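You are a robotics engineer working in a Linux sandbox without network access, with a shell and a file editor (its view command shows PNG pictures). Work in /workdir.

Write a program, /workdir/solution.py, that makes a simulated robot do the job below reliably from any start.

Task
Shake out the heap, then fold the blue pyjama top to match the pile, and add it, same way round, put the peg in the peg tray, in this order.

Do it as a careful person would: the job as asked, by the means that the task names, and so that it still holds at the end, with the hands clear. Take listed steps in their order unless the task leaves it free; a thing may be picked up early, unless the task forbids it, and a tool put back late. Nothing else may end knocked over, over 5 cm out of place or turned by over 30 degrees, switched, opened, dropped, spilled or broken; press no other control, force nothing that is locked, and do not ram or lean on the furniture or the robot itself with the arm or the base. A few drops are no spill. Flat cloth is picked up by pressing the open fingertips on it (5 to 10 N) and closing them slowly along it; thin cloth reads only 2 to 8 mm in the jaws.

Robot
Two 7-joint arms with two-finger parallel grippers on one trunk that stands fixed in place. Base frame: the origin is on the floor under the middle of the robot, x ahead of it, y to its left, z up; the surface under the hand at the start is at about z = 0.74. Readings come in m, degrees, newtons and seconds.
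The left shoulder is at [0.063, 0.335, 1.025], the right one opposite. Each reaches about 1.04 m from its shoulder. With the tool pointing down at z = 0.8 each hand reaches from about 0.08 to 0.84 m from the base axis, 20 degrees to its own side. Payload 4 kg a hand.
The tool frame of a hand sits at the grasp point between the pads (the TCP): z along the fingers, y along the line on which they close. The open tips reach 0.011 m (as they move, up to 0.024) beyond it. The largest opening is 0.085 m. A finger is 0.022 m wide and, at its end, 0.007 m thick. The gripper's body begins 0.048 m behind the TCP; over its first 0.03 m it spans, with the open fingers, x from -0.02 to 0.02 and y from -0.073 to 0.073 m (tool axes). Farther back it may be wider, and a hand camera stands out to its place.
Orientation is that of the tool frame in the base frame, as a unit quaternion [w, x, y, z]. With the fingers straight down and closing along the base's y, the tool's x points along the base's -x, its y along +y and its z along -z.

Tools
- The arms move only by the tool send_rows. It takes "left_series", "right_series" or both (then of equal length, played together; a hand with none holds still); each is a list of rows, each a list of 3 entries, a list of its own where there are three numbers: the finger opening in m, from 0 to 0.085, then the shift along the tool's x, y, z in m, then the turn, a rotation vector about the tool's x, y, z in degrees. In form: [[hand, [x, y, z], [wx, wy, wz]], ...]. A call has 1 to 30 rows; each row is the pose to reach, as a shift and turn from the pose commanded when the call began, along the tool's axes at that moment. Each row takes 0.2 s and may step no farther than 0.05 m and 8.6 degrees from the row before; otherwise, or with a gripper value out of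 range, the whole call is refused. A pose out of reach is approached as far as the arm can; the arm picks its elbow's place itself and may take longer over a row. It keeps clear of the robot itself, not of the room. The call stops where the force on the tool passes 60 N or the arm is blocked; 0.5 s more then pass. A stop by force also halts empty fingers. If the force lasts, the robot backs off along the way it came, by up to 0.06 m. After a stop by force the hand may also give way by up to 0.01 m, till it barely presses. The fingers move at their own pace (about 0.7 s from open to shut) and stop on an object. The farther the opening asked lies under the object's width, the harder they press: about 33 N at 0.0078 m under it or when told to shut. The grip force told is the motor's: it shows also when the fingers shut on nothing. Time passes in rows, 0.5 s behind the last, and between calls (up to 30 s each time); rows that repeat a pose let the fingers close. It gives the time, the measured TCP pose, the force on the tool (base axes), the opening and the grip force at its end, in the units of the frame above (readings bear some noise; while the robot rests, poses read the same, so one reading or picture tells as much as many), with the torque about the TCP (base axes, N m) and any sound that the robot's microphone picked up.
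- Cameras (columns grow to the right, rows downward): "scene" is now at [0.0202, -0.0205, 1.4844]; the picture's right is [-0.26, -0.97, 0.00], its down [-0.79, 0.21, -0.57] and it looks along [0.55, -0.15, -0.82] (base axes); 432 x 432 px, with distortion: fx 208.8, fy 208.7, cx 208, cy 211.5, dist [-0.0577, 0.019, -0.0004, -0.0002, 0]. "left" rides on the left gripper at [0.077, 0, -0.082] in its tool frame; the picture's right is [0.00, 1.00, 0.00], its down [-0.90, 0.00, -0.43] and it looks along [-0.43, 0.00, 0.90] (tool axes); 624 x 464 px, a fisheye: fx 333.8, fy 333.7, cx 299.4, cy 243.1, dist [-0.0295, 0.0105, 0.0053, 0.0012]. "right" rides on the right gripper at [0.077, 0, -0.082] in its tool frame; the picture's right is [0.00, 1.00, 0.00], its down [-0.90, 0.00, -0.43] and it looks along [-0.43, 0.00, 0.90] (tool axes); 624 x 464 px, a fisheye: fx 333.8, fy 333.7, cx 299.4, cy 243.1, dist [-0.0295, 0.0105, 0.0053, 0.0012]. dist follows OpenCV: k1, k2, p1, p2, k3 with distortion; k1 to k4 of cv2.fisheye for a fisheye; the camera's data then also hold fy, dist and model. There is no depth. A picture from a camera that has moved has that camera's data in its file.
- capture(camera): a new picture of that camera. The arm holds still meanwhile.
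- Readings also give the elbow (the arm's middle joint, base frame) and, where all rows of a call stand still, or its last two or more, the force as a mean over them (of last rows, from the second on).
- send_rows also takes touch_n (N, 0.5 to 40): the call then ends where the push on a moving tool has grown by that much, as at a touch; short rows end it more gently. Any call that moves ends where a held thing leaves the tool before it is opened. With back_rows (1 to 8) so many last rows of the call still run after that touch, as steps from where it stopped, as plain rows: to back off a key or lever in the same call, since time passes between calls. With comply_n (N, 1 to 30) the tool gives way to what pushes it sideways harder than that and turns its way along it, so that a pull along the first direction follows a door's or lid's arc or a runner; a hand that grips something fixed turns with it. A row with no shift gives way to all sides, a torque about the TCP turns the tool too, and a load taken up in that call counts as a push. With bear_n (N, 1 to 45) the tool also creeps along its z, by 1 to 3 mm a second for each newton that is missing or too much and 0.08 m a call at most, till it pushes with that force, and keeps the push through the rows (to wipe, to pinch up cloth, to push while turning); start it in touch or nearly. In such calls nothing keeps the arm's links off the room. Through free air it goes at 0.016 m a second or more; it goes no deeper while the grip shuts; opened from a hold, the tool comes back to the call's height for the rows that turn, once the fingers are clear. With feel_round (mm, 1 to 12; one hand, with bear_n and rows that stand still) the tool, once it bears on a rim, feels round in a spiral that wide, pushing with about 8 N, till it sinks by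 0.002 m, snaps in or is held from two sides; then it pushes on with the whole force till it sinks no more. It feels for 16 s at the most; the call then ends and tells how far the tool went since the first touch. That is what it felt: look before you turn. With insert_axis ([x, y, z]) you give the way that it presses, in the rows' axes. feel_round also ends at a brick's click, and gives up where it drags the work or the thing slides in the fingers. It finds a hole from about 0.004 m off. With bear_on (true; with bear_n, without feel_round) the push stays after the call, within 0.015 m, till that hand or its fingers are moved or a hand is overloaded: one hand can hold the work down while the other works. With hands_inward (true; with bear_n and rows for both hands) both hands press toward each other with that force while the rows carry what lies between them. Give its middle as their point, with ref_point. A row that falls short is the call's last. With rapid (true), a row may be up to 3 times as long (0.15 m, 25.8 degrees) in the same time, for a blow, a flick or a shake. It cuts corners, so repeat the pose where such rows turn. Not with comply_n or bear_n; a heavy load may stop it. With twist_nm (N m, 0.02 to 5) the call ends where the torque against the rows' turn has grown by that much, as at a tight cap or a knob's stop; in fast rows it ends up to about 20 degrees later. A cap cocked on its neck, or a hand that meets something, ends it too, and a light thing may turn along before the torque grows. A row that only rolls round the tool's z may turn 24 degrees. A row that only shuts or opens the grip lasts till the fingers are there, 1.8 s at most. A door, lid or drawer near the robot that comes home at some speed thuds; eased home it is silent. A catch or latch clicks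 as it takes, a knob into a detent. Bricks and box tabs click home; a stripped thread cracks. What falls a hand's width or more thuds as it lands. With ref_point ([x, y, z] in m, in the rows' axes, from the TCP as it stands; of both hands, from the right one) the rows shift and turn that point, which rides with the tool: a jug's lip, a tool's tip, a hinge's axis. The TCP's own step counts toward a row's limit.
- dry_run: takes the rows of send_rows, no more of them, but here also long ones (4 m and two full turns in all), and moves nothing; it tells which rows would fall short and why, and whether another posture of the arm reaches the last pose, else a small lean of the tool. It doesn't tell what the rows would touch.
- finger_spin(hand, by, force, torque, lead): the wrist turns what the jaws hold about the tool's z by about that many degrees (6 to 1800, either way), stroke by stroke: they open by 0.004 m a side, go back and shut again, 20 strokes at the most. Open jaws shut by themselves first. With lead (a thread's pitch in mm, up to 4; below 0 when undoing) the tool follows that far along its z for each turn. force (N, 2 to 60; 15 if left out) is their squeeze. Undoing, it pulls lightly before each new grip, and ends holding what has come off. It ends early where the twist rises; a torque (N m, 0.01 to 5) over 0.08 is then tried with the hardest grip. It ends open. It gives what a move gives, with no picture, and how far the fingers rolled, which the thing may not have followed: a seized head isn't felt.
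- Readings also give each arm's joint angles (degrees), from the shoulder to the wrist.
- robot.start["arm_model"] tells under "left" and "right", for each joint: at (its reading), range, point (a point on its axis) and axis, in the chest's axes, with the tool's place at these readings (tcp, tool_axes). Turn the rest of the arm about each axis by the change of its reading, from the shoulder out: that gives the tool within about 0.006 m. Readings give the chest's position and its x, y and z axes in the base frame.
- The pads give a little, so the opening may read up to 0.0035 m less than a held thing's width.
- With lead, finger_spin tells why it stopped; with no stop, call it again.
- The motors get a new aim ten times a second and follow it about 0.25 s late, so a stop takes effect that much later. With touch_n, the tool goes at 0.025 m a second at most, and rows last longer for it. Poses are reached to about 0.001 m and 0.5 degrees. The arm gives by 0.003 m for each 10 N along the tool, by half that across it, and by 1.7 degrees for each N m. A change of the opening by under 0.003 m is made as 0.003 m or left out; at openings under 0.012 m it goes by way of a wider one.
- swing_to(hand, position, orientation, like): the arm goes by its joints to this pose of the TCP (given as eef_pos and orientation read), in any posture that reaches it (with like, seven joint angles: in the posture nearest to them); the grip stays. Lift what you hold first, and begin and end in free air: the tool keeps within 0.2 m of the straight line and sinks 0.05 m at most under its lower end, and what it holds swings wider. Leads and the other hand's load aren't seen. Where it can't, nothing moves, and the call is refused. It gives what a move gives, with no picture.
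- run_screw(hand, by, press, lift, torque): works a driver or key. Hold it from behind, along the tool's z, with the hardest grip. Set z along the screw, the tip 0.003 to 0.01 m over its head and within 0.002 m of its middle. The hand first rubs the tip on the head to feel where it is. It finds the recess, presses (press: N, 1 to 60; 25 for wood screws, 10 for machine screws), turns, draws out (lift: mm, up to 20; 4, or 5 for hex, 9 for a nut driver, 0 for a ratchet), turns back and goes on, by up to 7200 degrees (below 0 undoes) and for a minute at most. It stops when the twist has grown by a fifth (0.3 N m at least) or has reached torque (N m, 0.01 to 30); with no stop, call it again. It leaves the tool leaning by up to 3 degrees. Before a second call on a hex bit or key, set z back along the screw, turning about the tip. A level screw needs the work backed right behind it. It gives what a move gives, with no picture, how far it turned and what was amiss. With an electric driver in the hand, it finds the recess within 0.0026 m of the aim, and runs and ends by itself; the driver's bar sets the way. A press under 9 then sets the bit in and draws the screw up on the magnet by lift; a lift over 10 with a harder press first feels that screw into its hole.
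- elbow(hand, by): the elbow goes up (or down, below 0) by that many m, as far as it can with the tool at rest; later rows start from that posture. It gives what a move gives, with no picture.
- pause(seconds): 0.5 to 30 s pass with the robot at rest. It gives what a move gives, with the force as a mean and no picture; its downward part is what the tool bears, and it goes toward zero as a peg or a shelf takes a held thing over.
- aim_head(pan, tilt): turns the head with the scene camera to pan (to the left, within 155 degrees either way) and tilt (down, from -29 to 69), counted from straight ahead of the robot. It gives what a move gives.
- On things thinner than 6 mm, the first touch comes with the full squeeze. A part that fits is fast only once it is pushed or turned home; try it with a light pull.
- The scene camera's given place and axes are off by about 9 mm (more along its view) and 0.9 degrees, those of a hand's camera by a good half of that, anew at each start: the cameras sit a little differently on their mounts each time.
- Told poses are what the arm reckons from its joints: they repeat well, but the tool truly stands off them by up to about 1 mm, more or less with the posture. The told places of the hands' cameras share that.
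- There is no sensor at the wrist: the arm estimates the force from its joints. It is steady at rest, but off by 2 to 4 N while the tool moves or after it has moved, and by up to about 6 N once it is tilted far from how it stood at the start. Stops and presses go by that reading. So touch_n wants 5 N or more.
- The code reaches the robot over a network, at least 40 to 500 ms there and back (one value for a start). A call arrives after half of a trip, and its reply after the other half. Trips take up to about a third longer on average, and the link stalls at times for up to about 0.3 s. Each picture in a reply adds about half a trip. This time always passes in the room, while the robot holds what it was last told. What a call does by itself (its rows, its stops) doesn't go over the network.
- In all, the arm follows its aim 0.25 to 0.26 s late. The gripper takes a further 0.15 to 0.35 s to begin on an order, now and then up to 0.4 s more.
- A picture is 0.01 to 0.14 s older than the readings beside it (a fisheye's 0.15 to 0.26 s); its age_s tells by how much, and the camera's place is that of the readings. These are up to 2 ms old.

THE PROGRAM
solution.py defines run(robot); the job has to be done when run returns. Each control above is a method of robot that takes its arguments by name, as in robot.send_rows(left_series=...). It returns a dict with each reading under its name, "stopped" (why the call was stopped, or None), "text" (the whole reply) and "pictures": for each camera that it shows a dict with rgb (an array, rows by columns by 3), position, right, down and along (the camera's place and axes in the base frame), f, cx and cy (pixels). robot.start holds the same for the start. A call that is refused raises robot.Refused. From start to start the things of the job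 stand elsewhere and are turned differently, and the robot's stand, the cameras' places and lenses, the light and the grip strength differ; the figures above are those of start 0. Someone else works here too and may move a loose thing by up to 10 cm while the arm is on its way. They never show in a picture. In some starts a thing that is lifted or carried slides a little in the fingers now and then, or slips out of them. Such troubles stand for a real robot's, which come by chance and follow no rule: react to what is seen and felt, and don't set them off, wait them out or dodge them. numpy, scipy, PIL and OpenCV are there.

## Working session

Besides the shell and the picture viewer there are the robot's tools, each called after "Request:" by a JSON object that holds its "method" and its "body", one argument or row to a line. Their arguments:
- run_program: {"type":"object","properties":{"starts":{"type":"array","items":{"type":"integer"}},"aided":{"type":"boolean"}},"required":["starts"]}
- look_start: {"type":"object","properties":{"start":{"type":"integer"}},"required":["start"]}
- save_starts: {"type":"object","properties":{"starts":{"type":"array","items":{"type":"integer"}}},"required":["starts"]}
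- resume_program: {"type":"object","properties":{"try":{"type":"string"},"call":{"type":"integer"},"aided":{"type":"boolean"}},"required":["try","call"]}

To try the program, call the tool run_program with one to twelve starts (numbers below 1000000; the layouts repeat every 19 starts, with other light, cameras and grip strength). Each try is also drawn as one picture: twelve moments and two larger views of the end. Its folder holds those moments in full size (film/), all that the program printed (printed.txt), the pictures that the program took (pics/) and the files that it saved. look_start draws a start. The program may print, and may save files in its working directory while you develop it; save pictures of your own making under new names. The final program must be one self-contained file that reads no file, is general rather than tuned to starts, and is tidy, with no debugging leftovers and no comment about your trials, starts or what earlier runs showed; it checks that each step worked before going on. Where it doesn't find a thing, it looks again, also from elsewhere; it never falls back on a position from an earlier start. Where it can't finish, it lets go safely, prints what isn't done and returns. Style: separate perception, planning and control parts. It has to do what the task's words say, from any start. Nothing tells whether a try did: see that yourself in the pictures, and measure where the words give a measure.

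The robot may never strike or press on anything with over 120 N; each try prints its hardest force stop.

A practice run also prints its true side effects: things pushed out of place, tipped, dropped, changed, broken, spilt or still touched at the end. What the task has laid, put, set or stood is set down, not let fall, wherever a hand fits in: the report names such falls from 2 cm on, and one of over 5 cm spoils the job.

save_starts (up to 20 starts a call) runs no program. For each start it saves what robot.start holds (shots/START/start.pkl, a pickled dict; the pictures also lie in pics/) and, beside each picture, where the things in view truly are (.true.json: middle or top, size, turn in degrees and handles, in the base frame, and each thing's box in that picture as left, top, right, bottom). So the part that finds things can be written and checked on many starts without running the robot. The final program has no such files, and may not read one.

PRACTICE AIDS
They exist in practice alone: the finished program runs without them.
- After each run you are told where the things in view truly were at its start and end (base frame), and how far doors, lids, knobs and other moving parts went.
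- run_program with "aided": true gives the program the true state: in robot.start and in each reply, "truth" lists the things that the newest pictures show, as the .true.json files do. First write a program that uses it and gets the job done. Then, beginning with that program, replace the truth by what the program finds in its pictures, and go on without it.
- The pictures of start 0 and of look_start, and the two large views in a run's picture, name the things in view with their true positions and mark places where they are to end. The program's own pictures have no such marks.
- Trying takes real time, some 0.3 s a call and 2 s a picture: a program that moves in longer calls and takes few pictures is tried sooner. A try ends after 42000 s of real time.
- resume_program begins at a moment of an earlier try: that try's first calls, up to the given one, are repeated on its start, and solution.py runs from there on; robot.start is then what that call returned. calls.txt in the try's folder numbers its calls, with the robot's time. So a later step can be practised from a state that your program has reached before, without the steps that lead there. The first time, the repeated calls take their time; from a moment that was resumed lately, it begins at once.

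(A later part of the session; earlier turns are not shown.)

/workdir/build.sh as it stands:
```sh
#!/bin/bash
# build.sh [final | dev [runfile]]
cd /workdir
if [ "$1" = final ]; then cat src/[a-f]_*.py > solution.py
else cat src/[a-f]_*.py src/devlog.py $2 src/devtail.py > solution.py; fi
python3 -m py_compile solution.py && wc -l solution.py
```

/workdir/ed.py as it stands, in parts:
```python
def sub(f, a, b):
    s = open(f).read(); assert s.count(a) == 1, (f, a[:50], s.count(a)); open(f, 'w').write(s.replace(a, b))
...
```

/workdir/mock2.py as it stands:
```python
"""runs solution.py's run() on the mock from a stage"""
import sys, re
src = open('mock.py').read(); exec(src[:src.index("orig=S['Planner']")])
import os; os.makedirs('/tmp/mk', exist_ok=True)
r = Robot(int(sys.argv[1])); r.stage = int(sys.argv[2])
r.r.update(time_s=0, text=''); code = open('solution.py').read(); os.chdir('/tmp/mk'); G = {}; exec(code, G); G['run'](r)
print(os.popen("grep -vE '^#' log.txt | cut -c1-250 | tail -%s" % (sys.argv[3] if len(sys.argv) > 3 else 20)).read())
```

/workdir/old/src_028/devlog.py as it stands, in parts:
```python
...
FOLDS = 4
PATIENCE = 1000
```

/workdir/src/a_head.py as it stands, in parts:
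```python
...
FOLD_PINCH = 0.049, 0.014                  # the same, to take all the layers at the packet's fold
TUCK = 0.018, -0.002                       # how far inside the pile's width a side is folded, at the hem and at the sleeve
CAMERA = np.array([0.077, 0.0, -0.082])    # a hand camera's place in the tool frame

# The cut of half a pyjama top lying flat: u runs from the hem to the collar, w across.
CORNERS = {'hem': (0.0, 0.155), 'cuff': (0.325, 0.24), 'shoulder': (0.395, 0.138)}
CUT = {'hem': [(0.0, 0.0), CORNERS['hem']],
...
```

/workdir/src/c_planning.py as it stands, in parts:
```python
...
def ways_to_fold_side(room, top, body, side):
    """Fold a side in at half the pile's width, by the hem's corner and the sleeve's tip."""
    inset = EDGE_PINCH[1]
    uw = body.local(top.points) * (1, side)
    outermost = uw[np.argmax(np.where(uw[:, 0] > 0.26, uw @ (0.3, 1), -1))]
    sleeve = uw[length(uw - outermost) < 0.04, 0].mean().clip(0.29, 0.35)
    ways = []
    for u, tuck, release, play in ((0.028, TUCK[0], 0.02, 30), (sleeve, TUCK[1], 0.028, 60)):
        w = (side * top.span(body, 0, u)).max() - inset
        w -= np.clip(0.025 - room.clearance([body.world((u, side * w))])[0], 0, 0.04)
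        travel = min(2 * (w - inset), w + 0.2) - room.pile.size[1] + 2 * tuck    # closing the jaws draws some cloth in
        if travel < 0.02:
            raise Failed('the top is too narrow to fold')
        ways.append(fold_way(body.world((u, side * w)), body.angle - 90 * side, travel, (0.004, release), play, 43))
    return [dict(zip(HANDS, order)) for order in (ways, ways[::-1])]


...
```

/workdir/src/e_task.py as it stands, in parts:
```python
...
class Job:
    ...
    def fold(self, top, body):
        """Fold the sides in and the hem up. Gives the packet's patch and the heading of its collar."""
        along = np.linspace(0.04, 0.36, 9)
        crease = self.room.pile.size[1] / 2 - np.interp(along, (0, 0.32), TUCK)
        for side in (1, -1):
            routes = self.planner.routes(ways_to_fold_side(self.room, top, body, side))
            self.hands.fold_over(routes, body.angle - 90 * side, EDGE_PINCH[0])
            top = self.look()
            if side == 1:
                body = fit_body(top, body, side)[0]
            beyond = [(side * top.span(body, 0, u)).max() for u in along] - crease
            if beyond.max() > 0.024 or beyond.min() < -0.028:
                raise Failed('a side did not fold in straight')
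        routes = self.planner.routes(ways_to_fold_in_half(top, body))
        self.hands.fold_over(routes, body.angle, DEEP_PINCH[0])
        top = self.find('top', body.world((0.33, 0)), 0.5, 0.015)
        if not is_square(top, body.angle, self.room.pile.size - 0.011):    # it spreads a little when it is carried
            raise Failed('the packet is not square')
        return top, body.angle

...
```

```bash
cd /workdir && cat src/d_control.py src/devlog.py src/devtail.py; cat ed.py; cat ev2.sh; cat t31.py; cat t32.py
```

```text
# --------------------------------------------------------------------------------------- control

class Hands:
    """Moves the hands through poses of the base frame and takes their cameras' pictures."""

    def __init__(self, robot):
        self.robot, self.reading = robot, robot.start
        self.arms = {hand: Arm(robot.start, hand) for hand in HANDS}
        self.aim = {hand: self.measured(hand) for hand in HANDS}
        self.opening = {hand: min(self.width(hand), OPEN) for hand in HANDS}
        self.mount_error = {hand: np.zeros(6) for hand in HANDS}

    def call(self, tool, **arguments):
        try:
            reply = getattr(self.robot, tool)(**arguments)
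        except self.robot.Refused as refusal:
            raise Failed(f'{tool} was refused: {refusal}') from None
        self.reading = {**self.reading, **reply}
        return reply

    def measured(self, hand):
        return (np.array(self.reading[hand + '_eef_pos']),
                Rotation.from_quat(np.roll(self.reading[hand + '_orientation'], -1)))

    def width(self, hand):
        return self.reading[hand + '_gripper_width']

    def holds(self, hand):
        return self.opening[hand] == 0 and 0.001 < self.width(hand) < 0.028

    def is_at(self, hand, pose, near=0.003, turned=1.0):
        position, rotation = self.measured(hand)
        return length(position - pose[0]) < near and np.degrees((rotation.inv() * pose[1]).magnitude()) < turned

    def picture(self, hand):
        camera = dict(self.call('capture', camera=hand)['pictures'][hand])
        camera['position'] = np.array(camera['position'])
        camera['axes'] = np.array([camera[name] for name in ('right', 'down', 'along')])
        camera['clear'] = clear_pixels(camera, *self.measured(hand), self.width(hand))
        return remounted(camera, self.mount_error[hand])

    def swing(self, hand, pose, posture=None):
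        """Take an empty hand through free air to a pose."""
        position, rotation = pose
        if posture is None:
            if self.is_at(hand, pose):
                return
            posture = self.arms[hand].posture(position[None], Rotation.concatenate([rotation]), np.array([10.0]))[0]
        self.call('swing_to', hand=hand, position=position.tolist(),
                  orientation=np.roll(rotation.as_quat(), 1).tolist(), like=posture.tolist())
        self.aim[hand] = self.measured(hand)
        if not self.is_at(hand, pose, 0.01, 3):
            raise Failed(f'the {hand} arm was stopped on its way')

    def rest_pose(self, hand):
        return self.arms[hand].vantage(np.array([0.42, 0.4 * SIDE[hand]]), 0.5, pitch=10)

    def go(self, goals):
        """Swing the hands to (pose, posture) goals; a hand without one rests at its side. If one is in the way, it gives room."""
        rests = [(hand, (self.rest_pose(hand), None)) for hand in HANDS]
        idle = [rest for rest in rests if rest[0] not in goals]
        busy = sorted(goals.items(), key=lambda goal: -goal[1][0][0][0])
        orders = [idle + busy, busy[::-1] + idle, rests + busy, rests[::-1] + busy[::-1]]
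        for order in orders:
            try:
                for hand, goal in order:
                    self.swing(hand, *goal)
                return
            except Failed:
                if order is orders[-1]:
                    raise

    def look_from(self, hand, pose):
        self.go({hand: (pose, None)})
        self.set_opening({hand: OPEN})
        return self.picture(hand)

    def send(self, rows, **options):
        """Play rows of (position, rotation, opening) per hand. Returns whether they ran to their end."""
        for first in range(0, len(next(iter(rows.values()))), 30):
            parts = {hand: series[first:first + 30] for hand, series in rows.items()}
            arguments = {}
            for hand, part in parts.items():
                origin, back = self.aim[hand][0], self.aim[hand][1].inv()
                arguments[hand + '_series'] = [
                    [float(opening), back.apply(position - origin).tolist(), (back * rotation).as_rotvec(degrees=True).tolist()]
                    for position, rotation, opening in part]
            stopped = self.call('send_rows', **arguments, **options)['stopped']
            arrived = not stopped
            for hand, part in parts.items():
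                position, rotation, self.opening[hand] = part[-1]
                if 'bear_n' in options and not stopped:
                    push = rotation.apply(UP)
                    self.aim[hand] = position + push * ((self.measured(hand)[0] - position) @ push + 0.002), rotation
                else:
                    arrived &= self.is_at(hand, part[-1], 0.025, 12)
                    self.aim[hand] = (position, rotation) if self.is_at(hand, part[-1]) and not stopped else self.measured(hand)
            if not arrived:
                return False
        return True

    def move(self, poses, step=0.045, opening=None, **options):
        """Take hands together in straight lines through their lists of poses."""
        rows = {hand: [] for hand in poses}
        last = {hand: self.aim[hand] for hand in poses}
        for goals in zip(*poses.values()):
            legs = {hand: (goal[0] - last[hand][0], (last[hand][1].inv() * goal[1]).as_rotvec())
                    for hand, goal in zip(poses, goals)}
            count = max(int(max(length(shift) / step, np.degrees(length(turn)) / 8)) + 1 for shift, turn in legs.values())
            for hand, (shift, turn) in legs.items():
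                rows[hand] += [(last[hand][0] + shift * t, last[hand][1] * Rotation.from_rotvec(turn * t),
                                self.opening[hand] if opening is None else opening) for t in np.arange(1, count + 1) / count]
            last = dict(zip(poses, goals))
        return self.send(rows, **options)

    def shift(self, shifts, **options):
        return self.move({hand: [(self.aim[hand][0] + by, self.aim[hand][1])] for hand, by in shifts.items()}, **options)

    def set_opening(self, openings):
        rows = {hand: [(*self.aim[hand], opening)] for hand, opening in openings.items() if abs(opening - self.opening[hand]) > 0.002}
        if rows:
            self.send(rows)

    def reach(self, routes, opening):
        self.set_opening(dict.fromkeys(routes, opening))
        self.go({hand: (route.poses[0], route.posture) for hand, route in routes.items()})

    def pinch(self, poses, opening):
        """Press the open fingertips on the cloth and close them slowly along it."""
        self.set_opening(dict.fromkeys(poses, opening))
        if not self.move({hand: [pose] for hand, pose in poses.items()}, step=0.03):
            raise Failed('a hand was stopped on its way down to the cloth')
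        self.send({hand: [(*self.aim[hand], opening * share) for share in (1, 1, 0.75, 0.5, 0.25, 0)] for hand in poses}, bear_n=7)

    def pick_up(self, routes, opening, step=0.045):
        """Pinch the cloth and begin to carry it. Where a hand has no hold, the cloth is put back and pinched anew."""
        self.reach(routes, opening)
        for wider in (0, 0.007, 0.014):
            self.pinch({hand: route.poses[1] for hand, route in routes.items() if not self.holds(hand)}, opening + wider)
            if all(map(self.holds, routes)):
                with suppress(Failed):
                    return self.carry(routes, 2, 3, step)
                self.move({hand: [(route.poses[1][0] + 0.01 * UP, route.poses[1][1])] for hand, route in routes.items()}, step)
            if all(map(self.holds, routes)):
                break
            self.shift({hand: 0.025 * UP for hand in routes if not self.holds(hand)})
        raise Failed('the cloth could not be picked up')

    def carry(self, routes, first, last=-1, step=0.045):
        """Follow a part of the routes with a load."""
        arrived = self.move({hand: route.poses[first:last] for hand, route in routes.items()}, step)
        self.check_hold(routes)
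        if not arrived:
            raise Failed('the hands were stopped with their load')

    def check_hold(self, hands):
        for hand in hands:
            if not self.holds(hand):
                raise Failed(f'the {hand} hand lost its hold')

    def shake(self, hands, stroke):
        self.send({hand: [(self.aim[hand][0] + np.multiply(stroke, out), self.aim[hand][1], 0) for out in (1, 1, 0, 0) * 2]
                   for hand in hands}, rapid=True)
        self.check_hold(hands)

    def stretch(self, routes, index):
        """Part the hands toward a pose of their routes till the cloth is taut. Gives the gap between them."""
        self.move({hand: [route.poses[index]] for hand, route in routes.items()}, step=0.003, touch_n=5)
        self.check_hold(routes)
        return length(fingertips(self.aim['left']) - fingertips(self.aim['right']))

    def release(self, routes, opening=0.032, stroke=None):
        """Open, stroke the cloth's edge flat if asked, draw the fingers back along their length and rise."""
        self.set_opening(dict.fromkeys(routes, opening))
        if stroke is not None:
            self.shift(dict.fromkeys(routes, np.r_[stroke, 0]), step=0.015)
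        self.move({hand: [(self.aim[hand][0] - 0.035 * self.aim[hand][1].apply(UP), self.aim[hand][1]), route.poses[-1]]
                   for hand, route in routes.items()})

    def fold_over(self, routes, direction, opening):
        """Take an edge of the cloth and lay it over."""
        self.pick_up(routes, opening, step=0.025)
        self.carry(routes, 3, step=0.03)
        self.release(routes, 0.022, 0.012 * unit(direction))

    def raise_hand(self, hand, height):
        """Bring the fingertips straight up to a height, if they are lower."""
        rise = TABLE_Z + height - fingertips(self.measured(hand))[2]
        if rise > 0.005:
            self.shift({hand: rise * UP})

    def lower_to(self, hand, tip):
        """Bring the fingertips to a point, with the fingers as upright as they reach."""
        rotation = fingers_down([heading(self.aim[hand][1].apply([0, 1, 0])) - 90])
        rotation = self.arms[hand].within_reach(tip, rotation)[0]
        return tip - TIP * rotation.apply(UP), rotation




# ======== development only ========
import time, json, pickle, traceback
LOG = open('log.txt', 'w')
np.set_printoptions(precision=3, suppress=True, linewidth=200, legacy='1.25')
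def log(*a): print(*a, file=LOG, flush=True)
DEV = dict(calls=0, truth={}, n=0)
def _brief(r):
    out = ['t=%.1f' % r['time_s']]
    for h in HANDS:
        out.append('%s p%s f%s w%.4f q%s' % (h[0].upper(), np.round(r[h+'_eef_pos'], 3).tolist(), r[h+'_contact_force'], r[h+'_gripper_width'], np.round(r[h+'_joint angles']).astype(int).tolist()))
    out += [l for l in r['text'].split('\n') if not l.startswith(('time_s', 'left_', 'right_', 'chest', 'head pan')) and 'allow a turn' not in l]
    if r['stopped']: out.append('STOPPED')
    return ' | '.join(out).replace(', ', ',')
_call = Hands.call
def _logged(self, tool, **kw):
    t = time.time()
    try: r = _call(self, tool, **kw)
    except Failed as e: log('REFUSED', tool, kw.get('hand'), kw.get('position'), e); raise
    DEV['calls'] += 1
    if tool == 'capture':
        DEV['truth'] = {x['name']: x for x in r.get('truth') or [] if 'centre' in x}
        log('#%d cap %s' % (DEV['calls'], kw['camera']), json.dumps({k: v for k, v in DEV['truth'].get('blue pyjama top', {}).items() if k in ('top_z', 'own_corners', 'lies_open', 'neck')}))
    else:
        name = tool if tool != 'send_rows' else 'rows%d' % len(kw.get('left_series', kw.get('right_series'))) + ''.join(' ' + k for k in kw if 'series' not in k)
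        log('#%d %s %.0fs' % (DEV['calls'], name, time.time() - t), _brief(r))
    return r
Hands.call = _logged

_finit = Failed.__init__
def _failed(self, *a):
    log('FAILED:', *a); Exception.__init__(self, *a)
Failed.__init__ = _failed
_cheapest = Planner.cheapest
def _cheap(self, ways):
    c, r = _cheapest(self, ways)
    log('   plan', list(ways), 'cost %.2f' % c)
    return c, r
Planner.cheapest = _cheap
def _px(xy): return tuple(int(round(v)) for v in ((CORNER - np.asarray(xy)[:2]) / CELL)[::-1])
def _save():
    if DEV.get('img') is not None: cv2.imwrite(DEV['imgname'], DEV['img'][..., ::-1])
_find = Job.find
def _found(self, name, *a, **k):
    p = _find(self, name, *a, **k)
    DEV['n'] += 1
    img = p.view.rgb.copy(); img[~p.view.seen] //= 3
    DEV['img'], DEV['imgname'], DEV['patch'] = img, 'look_%02d_%s.jpg' % (DEV['n'], name), p
    cv2.putText(img, '%d #%d %s' % (DEV['n'], DEV['calls'], name), (5, 20), 0, 0.6, (255, 255, 0), 2)
    pickle.dump(p.view.camera, open('look_%02d_%s.pkl' % (DEV['n'], name), 'wb'))
    fr, size = p.rectangle()
    log('LOOK', DEV['n'], name, 'mid', p.middle, 'area %.4f' % p.area, 'whole', p.whole, 'rect', size, '%.1f' % fr.angle, 'print', p.shows_print() if name == 'top' else '')
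    _save()
    return p
Job.find = _found
_pinch = Hands.pick_up
def _pinched(self, routes, opening, **kw):
    img = DEV['img']
    for h, r in routes.items():
        col = (255, 0, 0) if h == 'left' else (0, 255, 0)
        pts = [p + TIP * q.apply(UP) for p, q in r.poses[1:-1]]
        cv2.circle(img, _px(pts[0]), 5, col, 2)
        for a, b in zip(pts, pts[1:]): cv2.line(img, _px(a), _px(b), col, 1)
        log('   route', h, [np.round(p, 3).tolist() for p in pts], 'tilts', [int(np.degrees(np.arccos(-q.apply(UP)[2].clip(-1, 1)))) for p, q in r.poses])
    _save()
    return _pinch(self, routes, opening, **kw)
Hands.pick_up = _pinched
def _traced(cls, name):
    f = getattr(cls, name)
    def g(self, *a, **k):
        label = a[0] if name == 'shake_out' else name
        log('=== %s (after call %d, t=%.0f)' % (label, DEV['calls'], self.hands.reading['time_s']))
        if DEV.get('img') is not None and name not in ('let_go',):
            cv2.putText(DEV['img'], label, (5, 45), 0, 0.6, (255, 255, 0), 2); _save()
        return f(self, *a, **k)
    setattr(cls, name, g)
for _n in ('survey', 'let_go', 'shake_out', 'fold', 'add_to_pile', 'move_peg'): _traced(Job, _n)
_survey = Job.survey
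def _surveyed(self):
    _survey(self)
    r = self.room
    edge = r.lane.origin[0] - 0.1 * abs(unit(r.lane.angle)[1])
    log('ROOM edge %.3f lane %.2f %d pile' % (edge, r.lane.origin[1], r.lane.angle), r.pile.frame.origin, '%.1f' % r.pile.frame.angle, r.pile.size, '%.3f' % r.pile.height, 'err', self.hands.mount_error)
    pickle.dump(dict(mount=self.hands.mount_error, edge=edge, others=r.others, pilecam=r.pile.patch.view.camera, pileh=r.pile.patch.view.height, start={k: self.hands.robot.start[k] for k in ('arm_model', 'chest position', 'chest axes')}), open('room.pkl', 'wb'))
Job.survey = _surveyed
_fit_body = fit_body
def fit_body(top, guess, folded=0):
    fr, fit = _fit_body(top, guess, folded)
    log('   fit', fr.origin, '%.1f' % fr.angle, 'fit %.2f' % fit)
    return fr, fit
_linit = Lie.__init__
def _lie(self, top):
    _linit(self, top)
    if top.area > 0.07 and DEV.get('img') is not None:
        for line, side in product(CUT.values(), (1, -1)):
            for p in self.frame.world(spaced(line, 0.012) * (1, side)): cv2.circle(DEV['img'], _px(p), 1, (90, 0, 90), -1)
        _save()
Lie.__init__ = _lie
SHAKES = 14
FOLDS = 4
PATIENCE = 0

_run = run
def run(robot):
    try: _run(robot)
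    except BaseException as e: log(traceback.format_exc()); print('CRASH', repr(e)[:200])
def sub(f, a, b):
    s = open(f).read(); assert s.count(a) == 1, (f, a[:50], s.count(a)); open(f, 'w').write(s.replace(a, b))
def between(f, a, z, b):
    s = open(f).read(); i = s.index(a); j = s.index(z, i); open(f, 'w').write(s[:i] + b + s[j:])
A, B, C, D, E, V = ['src/' + n + '.py' for n in ('a_head', 'b_perception', 'c_planning', 'd_control', 'e_task', 'devlog')]
#!/bin/bash
# ev2.sh RUNPREFIX : one line per run
for d in /workdir/runs/$1*; do echo "--- $(basename $d) $(grep ROOM $d/log.txt | cut -c1-85)"; grep -E '^(===|FAILED|LOOK [0-9]+ top|Traceback|[A-Za-z]*Error)' $d/log.txt | grep -v "swing_to was refused" | grep -v "=== let_go" | sed -E -e 's/^LOOK ([0-9]+) top.*/\1/' -e 's/^=== (\w+) .*t=([0-9]+).*/\1@\2/' -e 's/^FAILED: (.*)/<\1>/' | tr '\n' ' '; echo; done
"""edges of the strip and of the packet on the pile, measured from the collar's middle"""
from sv import *
import re,os,t6
from big import truth_of
from t22 import V
A=[];P=[]
for a in sys.argv[1:]:
  for d in sorted(glob.glob('runs/'+a+'*')):
    txt=open(d+'/log.txt').read(); parts=txt.split('=== fold')
    for pre,part in zip(parts,parts[1:]):
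        segs=re.split(r'LOOK (\d+) top',part)
        if len(segs)<5 or '===' in segs[0]+segs[2]: continue
        n0=re.findall(r'LOOK (\d+) top',pre)[-1]; flat=V(d,n0,0.004); body=fit_body(flat,Lie(flat).frame)[0]
        s=V(d,segs[3],0.01); nk=body.local(truth_of(d,int(segs[3]))['neck'][:2]); nk0=body.local(truth_of(d,int(n0))['neck'][:2])
        e=np.array([s.span(body,0,u) for u in (0.04,0.15,0.25,0.33,0.39)])-(nk[1]-nk0[1]); e=np.abs(e.T*1000).round().astype(int)
        uw=body.local(flat.points); sl=[(uw[uw[:,0]>0.26,1]*k).max() for k in (-1,1)]
        tl=re.findall(r'tilts \[\d+, (\d+)',segs[0]+segs[2])
        line=f'{d[5:]}:{segs[3]} left {e[0]} right {e[1]} sleeves {np.round(sl,3)} neck moved {1000*(nk[1]-nk0[1]):.0f} tilts {",".join(tl)}'; A.append(e)
        if len(segs)>8 and '=== add_to' in segs[6]:
            p=V(d,segs[7],0.057); fr,size=p.rectangle(0); low=fr.world((-size[0]/2+0.03,p.span(fr,0,-size[0]/2+0.03).mean())); k=np.array(truth_of(d,int(segs[7]))['neck'][:2])
            f=Frame(*k,heading(low-k)); e=np.abs(np.array([p.span(f,0,u) for u in (0.19,0.13,0.08,0.05,0.025)]).T*1000).round().astype(int); P.append(e); line+=f' PILE left {e[0]} right {e[1]}'
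        print(line)
  print(np.mean(A,0),np.mean(P,0)); A=[];P=[]
"""bias of the frames used for the side folds, and of the creases"""
from sv import *
import re,os,t6
from big import truth_of
from t22 import V
for a in sys.argv[1:]:
  A=[]
  for d in sorted(glob.glob('runs/'+a+'*')):
    txt=open(d+'/log.txt').read(); parts=txt.split('=== fold')
    for pre,part in zip(parts,parts[1:]):
        segs=re.split(r'LOOK (\d+) top',part)
        if len(segs)<5 or '===' in segs[0]+segs[2]: continue
        n0=re.findall(r'LOOK (\d+) top',pre)[-1]; flat=V(d,n0,0.004); body=fit_body(flat,Lie(flat).frame)[0]
        half=V(d,segs[1],0.004); b2=fit_body(half,body,1)[0]; s=V(d,segs[3],0.004)
        row=[body.local(truth_of(d,int(n))['neck'][:2])[1] for n in (n0,segs[1],segs[3])]+[body.local(b2.world((u,0)))[1] for u in (0.03,0.33)]
        row+=list(flat.span(body,0,0.15))+[half.span(body,0,0.15)[0]]
        # crease against the middle of pinch and release, per route
        for seg,after,k in ((segs[0],half,1),(segs[2],s,0)):
            R=[body.local(np.array(json.loads(m))[:,:2]) for m in re.findall(r'route \w+ (\[\[.*?\]\])',seg)[:2]]; R.sort(key=lambda r:r[0,0])
            row+=[abs(after.span(body,0,r[0,0]+0.01)[k])-abs(r[0,1]+r[-1,1])/2 for r in R]
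        row+=[s.span(body,0,0.33)[1]-half.span(body,0,0.33)[1]]
        A.append(row); r=(np.array(row)*1000).round().astype(int)
        print(f'{d[5:]}:{n0} neck',r[:3],'refit',r[3:5],'flat',r[5:8],'crease-mid R',r[8:10],'L',r[10:12],'R moved',r[12])
  print((np.mean(A,0)*1000).round(1)); print((np.std(A,0)*1000).round(1))
```

```bash
cd /workdir && python3 - <<'E'
from ed import *
sub(A,"TUCK = 0.018, -0.002                       # how far inside the pile's width a side is folded, at the hem and at the sleeve\n","")
sub(A,"\n# The cut of half","""
# How far inside the pile's width each side is aimed to fold, at the hem and at the sleeve; the second rolls in farther by itself.
TUCKS = {1: (0.018, 0.001), -1: (0.009, -0.008)}

# The cut of half""")
sub(C,"for u, tuck, release, play in ((0.028, TUCK[0], 0.02, 30), (sleeve, TUCK[1], 0.028, 60)):","for u, tuck, release, play in zip((0.028, sleeve), TUCKS[side], (0.02, 0.028), (30, 60)):")
sub(E,"""        crease = self.room.pile.size[1] / 2 - np.interp(along, (0, 0.32), TUCK)
        for side in (1, -1):
""","""        for side, tucks in TUCKS.items():
""")
sub(E,"""            beyond = [""","""            crease = self.room.pile.size[1] / 2 - np.interp(along, (0, 0.32), tucks)
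            beyond = [""")
sub(V,"PATIENCE = 0","PATIENCE = 1000")
E
./build.sh dev && timeout 900 python3 mock2.py 8 0 90 | tail -20
```

```text
1388 solution.py
   route left [[0.708, 0.171, 0.749], [0.656, 0.17, 0.856], [0.53, 0.167, 0.903], [0.405, 0.164, 0.867], [0.352, 0.163, 0.771]] tilts [13, 11, 12, 13, 14, 8, 16]
   route right [[0.714, 0.075, 0.751], [0.661, 0.074, 0.857], [0.533, 0.071, 0.904], [0.404, 0.068, 0.867], [0.351, 0.066, 0.77]] tilts [31, 24, 14, 5, 8, 11, 11]
LOOK 11 top mid [0.422 0.115] area 0.0355 whole True rect [0.211 0.184] 1.3 print False
LOOK 12 pile mid [ 0.486 -0.246] area 0.0360 whole True rect [0.22 0.18] 4.6 print 
=== add_to_pile (after call 131, t=0)
   plan ['left', 'right'] cost 0.42
   route left [[0.506, 0.183, 0.757], [0.456, 0.181, 0.862], [0.386, 0.18, 1.032], [0.609, -0.172, 1.034], [0.586, -0.173, 0.963], [0.491, -0.181, 0.901], [0.432, -0.186, 0.85], [0.404, -0.188, 0.817]] tilts [12, 12, 12, 12, 27, 20, 19, 25, 32, 32]
   route right [[0.51, 0.054, 0.757], [0.46, 0.053, 0.862], [0.39, 0.052, 1.032], [0.62, -0.299, 1.032], [0.597, -0.301, 0.962], [0.503, -0.309, 0.901], [0.443, -0.314, 0.85], [0.416, -0.316, 0.817]] tilts [12, 12, 12, 12, 11, 14, 19, 22, 17, 32]
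LOOK 13 top mid [ 0.486 -0.245] area 0.0391 whole True rect [0.223 0.196] 5.9 print True
LOOK 14 tray mid [ 0.658 -0.487] area 0.0127 whole True rect [0.129 0.099] 16.0 print 
LOOK 15 peg mid [ 0.361 -0.447] area 0.0015 whole True rect [0.077 0.02 ] 142.1 print 
=== move_peg (after call 154, t=0)
   plan ['left'] cost 58.42
   plan ['left'] cost 77.47
   plan ['right'] cost 0.00
   plan ['right'] cost 0.07
LOOK 16 tray mid [ 0.658 -0.487] area 0.0127 whole True rect [0.129 0.099] 16.0 print 
LOOK 17 peg mid [ 0.658 -0.487] area 0.0013 whole True rect [0.075 0.018] 16.4 print 
=== let_go (after call 170, t=0)
```

Request:
{"method": "run_program", "body": {
  "starts": [89,90,91,92,93,94,95,96,97,98,99,100],
  "aided": true
}}

```text
start 89: the program ran to its end; ended at 1674 s after 460 calls; force stops 0; side effects: none; picture: runs/037_start89/film.png
truly, at the start (base frame, m): blue pyjama top middle [0.447, 0.101, 0.772], its own corners (two of the hem, then the upper outer ends) [[0.526, 0.105, 0.741], [0.454, 0.097, 0.741], [0.398, 0.199, 0.741], [0.502, 0.024, 0.741]], the middle of its top edge [0.363, 0.123, 0.745], 20% lying open; peg middle [0.339, -0.537, 0.748], turned -126.0 degrees; peg tray top [0.544, -0.518, 0.744], turned -105.0 degrees; peg tray middle [0.544, -0.518, 0.755], turned -105.0 degrees; folded yellow pyjama top middle [0.419, -0.278, 0.779], turned -74.0 degrees; folded green pyjama top middle [0.417, -0.269, 0.758], turned -77.0 degrees; linen board middle [0.415, -0.275, 0.744], turned -75.0 degrees
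truly, at the end (base frame, m): blue pyjama top middle [0.414, -0.277, 0.806], its own corners (two of the hem, then the upper outer ends) [[0.469, -0.219, 0.8], [0.491, -0.303, 0.799], [0.476, -0.319, 0.818], [0.472, -0.259, 0.81]], the middle of its top edge [0.531, -0.243, 0.785], 28% lying open; peg middle [0.541, -0.516, 0.752], turned 163.0 degrees; peg tray top [0.544, -0.518, 0.744], turned -105.0 degrees; folded yellow pyjama top middle [0.419, -0.278, 0.779], turned -73.0 degrees; peg tray middle [0.544, -0.518, 0.755], turned -105.0 degrees; folded green pyjama top middle [0.417, -0.27, 0.758], turned -76.0 degrees; washing tub middle [0.641, 0.453, 0.782], turned -172.0 degrees; linen board middle [0.415, -0.275, 0.744], turned -75.0 degrees

start 90: the program ran to its end; ended at 1300 s after 332 calls; force stops 0; side effects: none; picture: runs/037_start90/film.png
truly, at the start (base frame, m): blue pyjama top middle [0.447, 0.101, 0.772], its own corners (two of the hem, then the upper outer ends) [[0.526, 0.105, 0.741], [0.454, 0.097, 0.741], [0.398, 0.199, 0.741], [0.502, 0.024, 0.741]], the middle of its top edge [0.363, 0.123, 0.745], 20% lying open; peg middle [0.527, -0.529, 0.748], turned -18.0 degrees; peg tray top [0.696, -0.498, 0.744], turned -107.0 degrees; folded yellow pyjama top middle [0.381, -0.235, 0.779], turned -75.0 degrees; folded green pyjama top middle [0.38, -0.226, 0.758], turned -78.0 degrees; linen board middle [0.378, -0.233, 0.744], turned -76.0 degrees; peg tray middle [0.696, -0.498, 0.755], turned -107.0 degrees
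truly, at the end (base frame, m): blue pyjama top middle [0.37, -0.242, 0.807], its own corners (two of the hem, then the upper outer ends) [[0.429, -0.191, 0.804], [0.452, -0.279, 0.792], [0.415, -0.29, 0.809], [0.377, -0.194, 0.804]], the middle of its top edge [0.486, -0.232, 0.791], 26% lying open; peg middle [0.527, -0.529, 0.748], turned -18.0 degrees; peg tray top [0.696, -0.498, 0.744], turned -107.0 degrees; washing tub middle [0.627, 0.461, 0.782], turned -179.0 degrees; folded yellow pyjama top middle [0.383, -0.236, 0.779], turned -74.0 degrees
Not done: shaking out the top, folding it and adding it to the pile; putting the peg in its tray (the packet does not lie neatly on the pile).

start 91: the program ran to its end; ended at 536 s after 158 calls; force stops 0; side effects: none; picture: runs/037_start91/film.png
truly, at the start (base frame, m): blue pyjama top middle [0.547, 0.051, 0.772], its own corners (two of the hem, then the upper outer ends) [[0.626, 0.055, 0.741], [0.554, 0.047, 0.741], [0.498, 0.149, 0.741], [0.602, -0.026, 0.741]], the middle of its top edge [0.463, 0.073, 0.745], 20% lying open; peg middle [0.439, -0.577, 0.748], turned 28.0 degrees; peg tray top [0.632, -0.561, 0.744], turned 40.0 degrees; folded yellow pyjama top middle [0.535, -0.298, 0.779], turned -70.0 degrees; folded green pyjama top middle [0.533, -0.293, 0.758], turned -73.0 degrees; linen board middle [0.532, -0.296, 0.744], turned -71.0 degrees; peg tray middle [0.632, -0.561, 0.755], turned 40.0 degrees
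truly, at the end (base frame, m): blue pyjama top middle [0.527, -0.299, 0.805], its own corners (two of the hem, then the upper outer ends) [[0.586, -0.227, 0.795], [0.6, -0.309, 0.804], [0.547, -0.333, 0.804], [0.56, -0.262, 0.81]], the middle of its top edge [0.631, -0.267, 0.791], 28% lying open; peg middle [0.633, -0.564, 0.752], turned -50.0 degrees; peg tray top [0.632, -0.561, 0.744], turned 40.0 degrees; folded yellow pyjama top middle [0.535, -0.298, 0.779], turned -70.0 degrees; folded green pyjama top middle [0.533, -0.293, 0.758], turned -73.0 degrees; linen board middle [0.532, -0.296, 0.744], turned -71.0 degrees; washing tub middle [0.659, 0.422, 0.782], turned 175.0 degrees

start 92: the program ran to its end; ended at 1293 s after 347 calls; force stops 0; side effects: none; picture: runs/037_start92/film.png
truly, at the start (base frame, m): blue pyjama top middle [0.453, 0.069, 0.772], its own corners (two of the hem, then the upper outer ends) [[0.374, 0.065, 0.741], [0.446, 0.073, 0.741], [0.502, -0.029, 0.741], [0.398, 0.146, 0.741]], the middle of its top edge [0.537, 0.047, 0.745], 20% lying open; peg middle [0.472, -0.591, 0.748], turned 54.0 degrees; peg tray top [0.644, -0.54, 0.744], turned -84.0 degrees; folded yellow pyjama top middle [0.356, -0.349, 0.779], turned -90.0 degrees; folded green pyjama top middle [0.355, -0.347, 0.758], turned -93.0 degrees; linen board middle [0.353, -0.346, 0.744], turned -91.0 degrees; peg tray middle [0.644, -0.54, 0.755], turned -84.0 degrees
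truly, at the end (base frame, m): blue pyjama top middle [0.346, -0.351, 0.806], its own corners (two of the hem, then the upper outer ends) [[0.418, -0.288, 0.792], [0.428, -0.387, 0.798], [0.362, -0.405, 0.802], [0.358, -0.321, 0.795]], the middle of its top edge [0.461, -0.366, 0.791], 26% lying open; peg middle [0.472, -0.591, 0.748], turned 54.0 degrees; peg tray top [0.644, -0.54, 0.744], turned -84.0 degrees; folded yellow pyjama top middle [0.356, -0.349, 0.779], turned -90.0 degrees; folded green pyjama top middle [0.355, -0.347, 0.758], turned -93.0 degrees; linen board middle [0.353, -0.346, 0.744], turned -91.0 degrees; washing tub middle [0.64, 0.436, 0.782], turned 178.0 degrees
Not done: shaking out the top, folding it and adding it to the pile; putting the peg in its tray (the packet does not lie neatly on the pile).

start 93: the program ran to its end; ended at 858 s after 240 calls; force stops 0; side effects: none; picture: runs/037_start93/film.png
truly, at the start (base frame, m): blue pyjama top middle [0.547, 0.151, 0.772], its own corners (two of the hem, then the upper outer ends) [[0.626, 0.155, 0.741], [0.554, 0.147, 0.741], [0.498, 0.249, 0.741], [0.602, 0.074, 0.741]], the middle of its top edge [0.463, 0.173, 0.745], 20% lying open; peg middle [0.557, -0.414, 0.748], turned -157.0 degrees; peg tray top [0.702, -0.41, 0.744], turned -78.0 degrees; folded yellow pyjama top middle [0.478, -0.181, 0.779], turned -76.0 degrees; folded green pyjama top middle [0.477, -0.172, 0.758], turned -78.0 degrees; linen board middle [0.475, -0.179, 0.744], turned -77.0 degrees; peg tray middle [0.702, -0.41, 0.755], turned -78.0 degrees
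truly, at the end (base frame, m): blue pyjama top middle [0.466, -0.185, 0.807], its own corners (two of the hem, then the upper outer ends) [[0.538, -0.131, 0.804], [0.556, -0.212, 0.799], [0.484, -0.147, 0.811], [0.538, -0.181, 0.812]], the middle of its top edge [0.577, -0.174, 0.791], 27% lying open; peg middle [0.701, -0.41, 0.752], turned -169.0 degrees; peg tray top [0.702, -0.41, 0.744], turned -78.0 degrees

start 94: the program ran to its end; ended at 642 s after 189 calls; force stops 0; side effects: none; picture: runs/037_start94/film.png
truly, at the start (base frame, m): blue pyjama top middle [0.447, 0.101, 0.772], its own corners (two of the hem, then the upper outer ends) [[0.526, 0.105, 0.741], [0.454, 0.097, 0.741], [0.398, 0.199, 0.741], [0.502, 0.024, 0.741]], the middle of its top edge [0.363, 0.123, 0.745], 20% lying open; peg middle [0.352, -0.468, 0.748], turned 24.0 degrees; peg tray top [0.569, -0.513, 0.744], turned 44.0 degrees; peg tray middle [0.569, -0.513, 0.755], turned 44.0 degrees; folded yellow pyjama top middle [0.412, -0.226, 0.779], turned -62.0 degrees; folded green pyjama top middle [0.408, -0.227, 0.758], turned -64.0 degrees; linen board middle [0.408, -0.224, 0.744], turned -63.0 degrees
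truly, at the end (base frame, m): blue pyjama top middle [0.402, -0.228, 0.804], its own corners (two of the hem, then the upper outer ends) [[0.452, -0.169, 0.794], [0.492, -0.227, 0.799], [0.401, -0.265, 0.799], [0.429, -0.209, 0.8]], the middle of its top edge [0.512, -0.164, 0.79], 30% lying open; peg middle [0.569, -0.516, 0.752], turned -47.0 degrees; peg tray top [0.569, -0.513, 0.744], turned 44.0 degrees; washing tub middle [0.571, 0.451, 0.782], turned -175.0 degrees; peg tray middle [0.569, -0.513, 0.755], turned 44.0 degrees; folded yellow pyjama top middle [0.412, -0.226, 0.779], turned -62.0 degrees

start 95: the program ran to its end; ended at 602 s after 173 calls; force stops 0; side effects: none; picture: runs/037_start95/film.png
truly, at the start (base frame, m): blue pyjama top middle [0.447, 0.101, 0.772], its own corners (two of the hem, then the upper outer ends) [[0.526, 0.105, 0.741], [0.454, 0.097, 0.741], [0.398, 0.199, 0.741], [0.502, 0.024, 0.741]], the middle of its top edge [0.363, 0.123, 0.745], 20% lying open; peg middle [0.334, -0.508, 0.748], turned -99.0 degrees; peg tray top [0.687, -0.39, 0.744], turned -86.0 degrees; folded yellow pyjama top middle [0.373, -0.324, 0.779], turned -88.0 degrees; folded green pyjama top middle [0.371, -0.321, 0.758], turned -91.0 degrees; linen board middle [0.37, -0.321, 0.744], turned -89.0 degrees; peg tray middle [0.687, -0.39, 0.755], turned -86.0 degrees
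truly, at the end (base frame, m): blue pyjama top middle [0.36, -0.337, 0.805], its own corners (two of the hem, then the upper outer ends) [[0.437, -0.296, 0.801], [0.441, -0.356, 0.809], [0.408, -0.405, 0.799], [0.381, -0.323, 0.809]], the middle of its top edge [0.471, -0.36, 0.791], 27% lying open; peg middle [0.687, -0.392, 0.752], turned -177.0 degrees; peg tray top [0.687, -0.39, 0.744], turned -86.0 degrees; folded yellow pyjama top middle [0.373, -0.324, 0.779], turned -88.0 degrees; folded green pyjama top middle [0.371, -0.321, 0.758], turned -91.0 degrees; washing tub middle [0.602, 0.438, 0.782], turned 171.0 degrees; linen board middle [0.37, -0.321, 0.744], turned -89.0 degrees

start 96: the program ran to its end; ended at 1361 s after 391 calls; force stops 0; side effects: none; picture: runs/037_start96/film.png
truly, at the start (base frame, m): blue pyjama top middle [0.453, 0.069, 0.772], its own corners (two of the hem, then the upper outer ends) [[0.374, 0.065, 0.741], [0.446, 0.073, 0.741], [0.502, -0.029, 0.741], [0.398, 0.146, 0.741]], the middle of its top edge [0.537, 0.047, 0.745], 20% lying open; peg middle [0.357, -0.557, 0.748], turned -153.0 degrees; peg tray top [0.716, -0.579, 0.744], turned -104.0 degrees; folded yellow pyjama top middle [0.362, -0.292, 0.779], turned -92.0 degrees; folded green pyjama top middle [0.36, -0.291, 0.758], turned -95.0 degrees; linen board middle [0.359, -0.289, 0.744], turned -93.0 degrees; peg tray middle [0.716, -0.579, 0.755], turned -104.0 degrees
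truly, at the end (base frame, m): blue pyjama top middle [0.346, 0.026, 0.753], its own corners (two of the hem, then the upper outer ends) [[0.232, 0.033, 0.745], [0.246, 0.01, 0.747], [0.351, 0.008, 0.756], [0.362, 0.054, 0.761]], the middle of its top edge [0.246, 0.01, 0.742], 29% lying open; peg middle [0.357, -0.557, 0.748], turned -153.0 degrees; peg tray top [0.716, -0.579, 0.744], turned -104.0 degrees; folded yellow pyjama top middle [0.363, -0.292, 0.779], turned -92.0 degrees; washing tub middle [0.577, 0.418, 0.782], turned -174.0 degrees; folded green pyjama top middle [0.361, -0.291, 0.758], turned -95.0 degrees; linen board middle [0.36, -0.289, 0.744], turned -93.0 degrees
Not done: shaking out the top, folding it and adding it to the pile; putting the peg in its tray (the packet is not square).

start 97: the program ran to its end; ended at 1412 s after 395 calls; force stops 0; side effects: none; picture: runs/037_start97/film.png
truly, at the start (base frame, m): blue pyjama top middle [0.453, 0.119, 0.772], its own corners (two of the hem, then the upper outer ends) [[0.374, 0.115, 0.741], [0.446, 0.123, 0.741], [0.502, 0.021, 0.741], [0.398, 0.196, 0.741]], the middle of its top edge [0.537, 0.096, 0.745], 20% lying open; peg middle [0.378, -0.52, 0.748], turned -37.0 degrees; peg tray top [0.71, -0.443, 0.744], turned -62.0 degrees; peg tray middle [0.71, -0.443, 0.755], turned -62.0 degrees; folded yellow pyjama top middle [0.415, -0.207, 0.779], turned -82.0 degrees; folded green pyjama top middle [0.415, -0.199, 0.758], turned -85.0 degrees; linen board middle [0.412, -0.205, 0.744], turned -83.0 degrees
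truly, at the end (base frame, m): blue pyjama top middle [0.399, -0.206, 0.805], its own corners (two of the hem, then the upper outer ends) [[0.471, -0.135, 0.797], [0.48, -0.229, 0.806], [0.435, -0.248, 0.814], [0.424, -0.161, 0.8]], the middle of its top edge [0.508, -0.182, 0.791], 26% lying open; peg middle [0.378, -0.52, 0.748], turned -37.0 degrees; peg tray top [0.71, -0.443, 0.744], turned -62.0 degrees; washing tub middle [0.59, 0.437, 0.782], turned 158.0 degrees; folded yellow pyjama top middle [0.416, -0.207, 0.779], turned -82.0 degrees
Not done: shaking out the top, folding it and adding it to the pile; putting the peg in its tray (the packet does not lie neatly on the pile).

start 98: the program ran to its end; ended at 645 s after 177 calls; force stops 0; side effects: none; picture: runs/037_start98/film.png
truly, at the start (base frame, m): blue pyjama top middle [0.453, 0.069, 0.772], its own corners (two of the hem, then the upper outer ends) [[0.374, 0.065, 0.741], [0.446, 0.073, 0.741], [0.502, -0.029, 0.741], [0.398, 0.146, 0.741]], the middle of its top edge [0.537, 0.046, 0.745], 20% lying open; peg middle [0.284, -0.543, 0.748], turned 120.0 degrees; peg tray top [0.695, -0.58, 0.744], turned -85.0 degrees; folded yellow pyjama top middle [0.417, -0.245, 0.779], turned -79.0 degrees; folded green pyjama top middle [0.417, -0.235, 0.758], turned -82.0 degrees; linen board middle [0.414, -0.242, 0.744], turned -81.0 degrees
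truly, at the end (base frame, m): blue pyjama top middle [0.408, -0.254, 0.806], its own corners (two of the hem, then the upper outer ends) [[0.48, -0.208, 0.795], [0.488, -0.281, 0.795], [0.477, -0.233, 0.812], [0.414, -0.222, 0.807]], the middle of its top edge [0.526, -0.25, 0.791], 27% lying open; peg middle [0.692, -0.582, 0.752], turned -172.0 degrees; peg tray top [0.695, -0.58, 0.744], turned -85.0 degrees; washing tub middle [0.573, 0.431, 0.782], turned 177.0 degrees; folded yellow pyjama top middle [0.414, -0.248, 0.779], turned -81.0 degrees; folded green pyjama top middle [0.416, -0.236, 0.758], turned -82.0 degrees

start 99: the program ran to its end; ended at 1432 s after 394 calls; force stops 0; side effects: none; picture: runs/037_start99/film.png
truly, at the start (base frame, m): blue pyjama top middle [0.453, 0.019, 0.772], its own corners (two of the hem, then the upper outer ends) [[0.374, 0.015, 0.741], [0.446, 0.023, 0.741], [0.502, -0.079, 0.741], [0.398, 0.096, 0.741]], the middle of its top edge [0.537, -0.004, 0.745], 20% lying open; peg middle [0.343, -0.613, 0.748], turned 98.0 degrees; peg tray top [0.621, -0.576, 0.744], turned -52.0 degrees; folded yellow pyjama top middle [0.369, -0.339, 0.779], turned -94.0 degrees; folded green pyjama top middle [0.368, -0.34, 0.758], turned -97.0 degrees; linen board middle [0.367, -0.336, 0.744], turned -96.0 degrees; peg tray middle [0.621, -0.576, 0.755], turned -52.0 degrees
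truly, at the end (base frame, m): blue pyjama top middle [0.361, -0.333, 0.805], its own corners (two of the hem, then the upper outer ends) [[0.441, -0.316, 0.803], [0.417, -0.373, 0.805], [0.388, -0.332, 0.807], [0.399, -0.363, 0.814]], the middle of its top edge [0.481, -0.337, 0.791], 28% lying open; peg middle [0.623, -0.574, 0.752], turned 36.0 degrees; peg tray top [0.621, -0.576, 0.744], turned -52.0 degrees; folded yellow pyjama top middle [0.37, -0.34, 0.779], turned -95.0 degrees; folded green pyjama top middle [0.368, -0.34, 0.758], turned -97.0 degrees; linen board middle [0.367, -0.336, 0.744], turned -96.0 degrees; washing tub middle [0.61, 0.338, 0.782], turned -161.0 degrees

start 100: the program ran to its end; ended at 1066 s after 273 calls; force stops 0; side effects: none; picture: runs/037_start100/film.png
truly, at the start (base frame, m): blue pyjama top middle [0.497, 0.201, 0.772], its own corners (two of the hem, then the upper outer ends) [[0.576, 0.205, 0.741], [0.504, 0.197, 0.741], [0.448, 0.299, 0.741], [0.552, 0.124, 0.741]], the middle of its top edge [0.413, 0.223, 0.745], 20% lying open; peg middle [0.438, -0.391, 0.748], turned -129.0 degrees; peg tray top [0.763, -0.307, 0.744], turned -58.0 degrees; folded yellow pyjama top middle [0.46, -0.166, 0.779], turned -66.0 degrees; folded green pyjama top middle [0.457, -0.165, 0.758], turned -68.0 degrees; linen board middle [0.457, -0.165, 0.744], turned -67.0 degrees
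truly, at the end (base frame, m): blue pyjama top middle [0.457, -0.167, 0.805], its own corners (two of the hem, then the upper outer ends) [[0.497, -0.094, 0.8], [0.546, -0.18, 0.793], [0.528, -0.188, 0.809], [0.457, -0.106, 0.809]], the middle of its top edge [0.57, -0.124, 0.788], 28% lying open; peg middle [0.76, -0.312, 0.752], turned -149.0 degrees; peg tray top [0.763, -0.307, 0.744], turned -58.0 degrees
```

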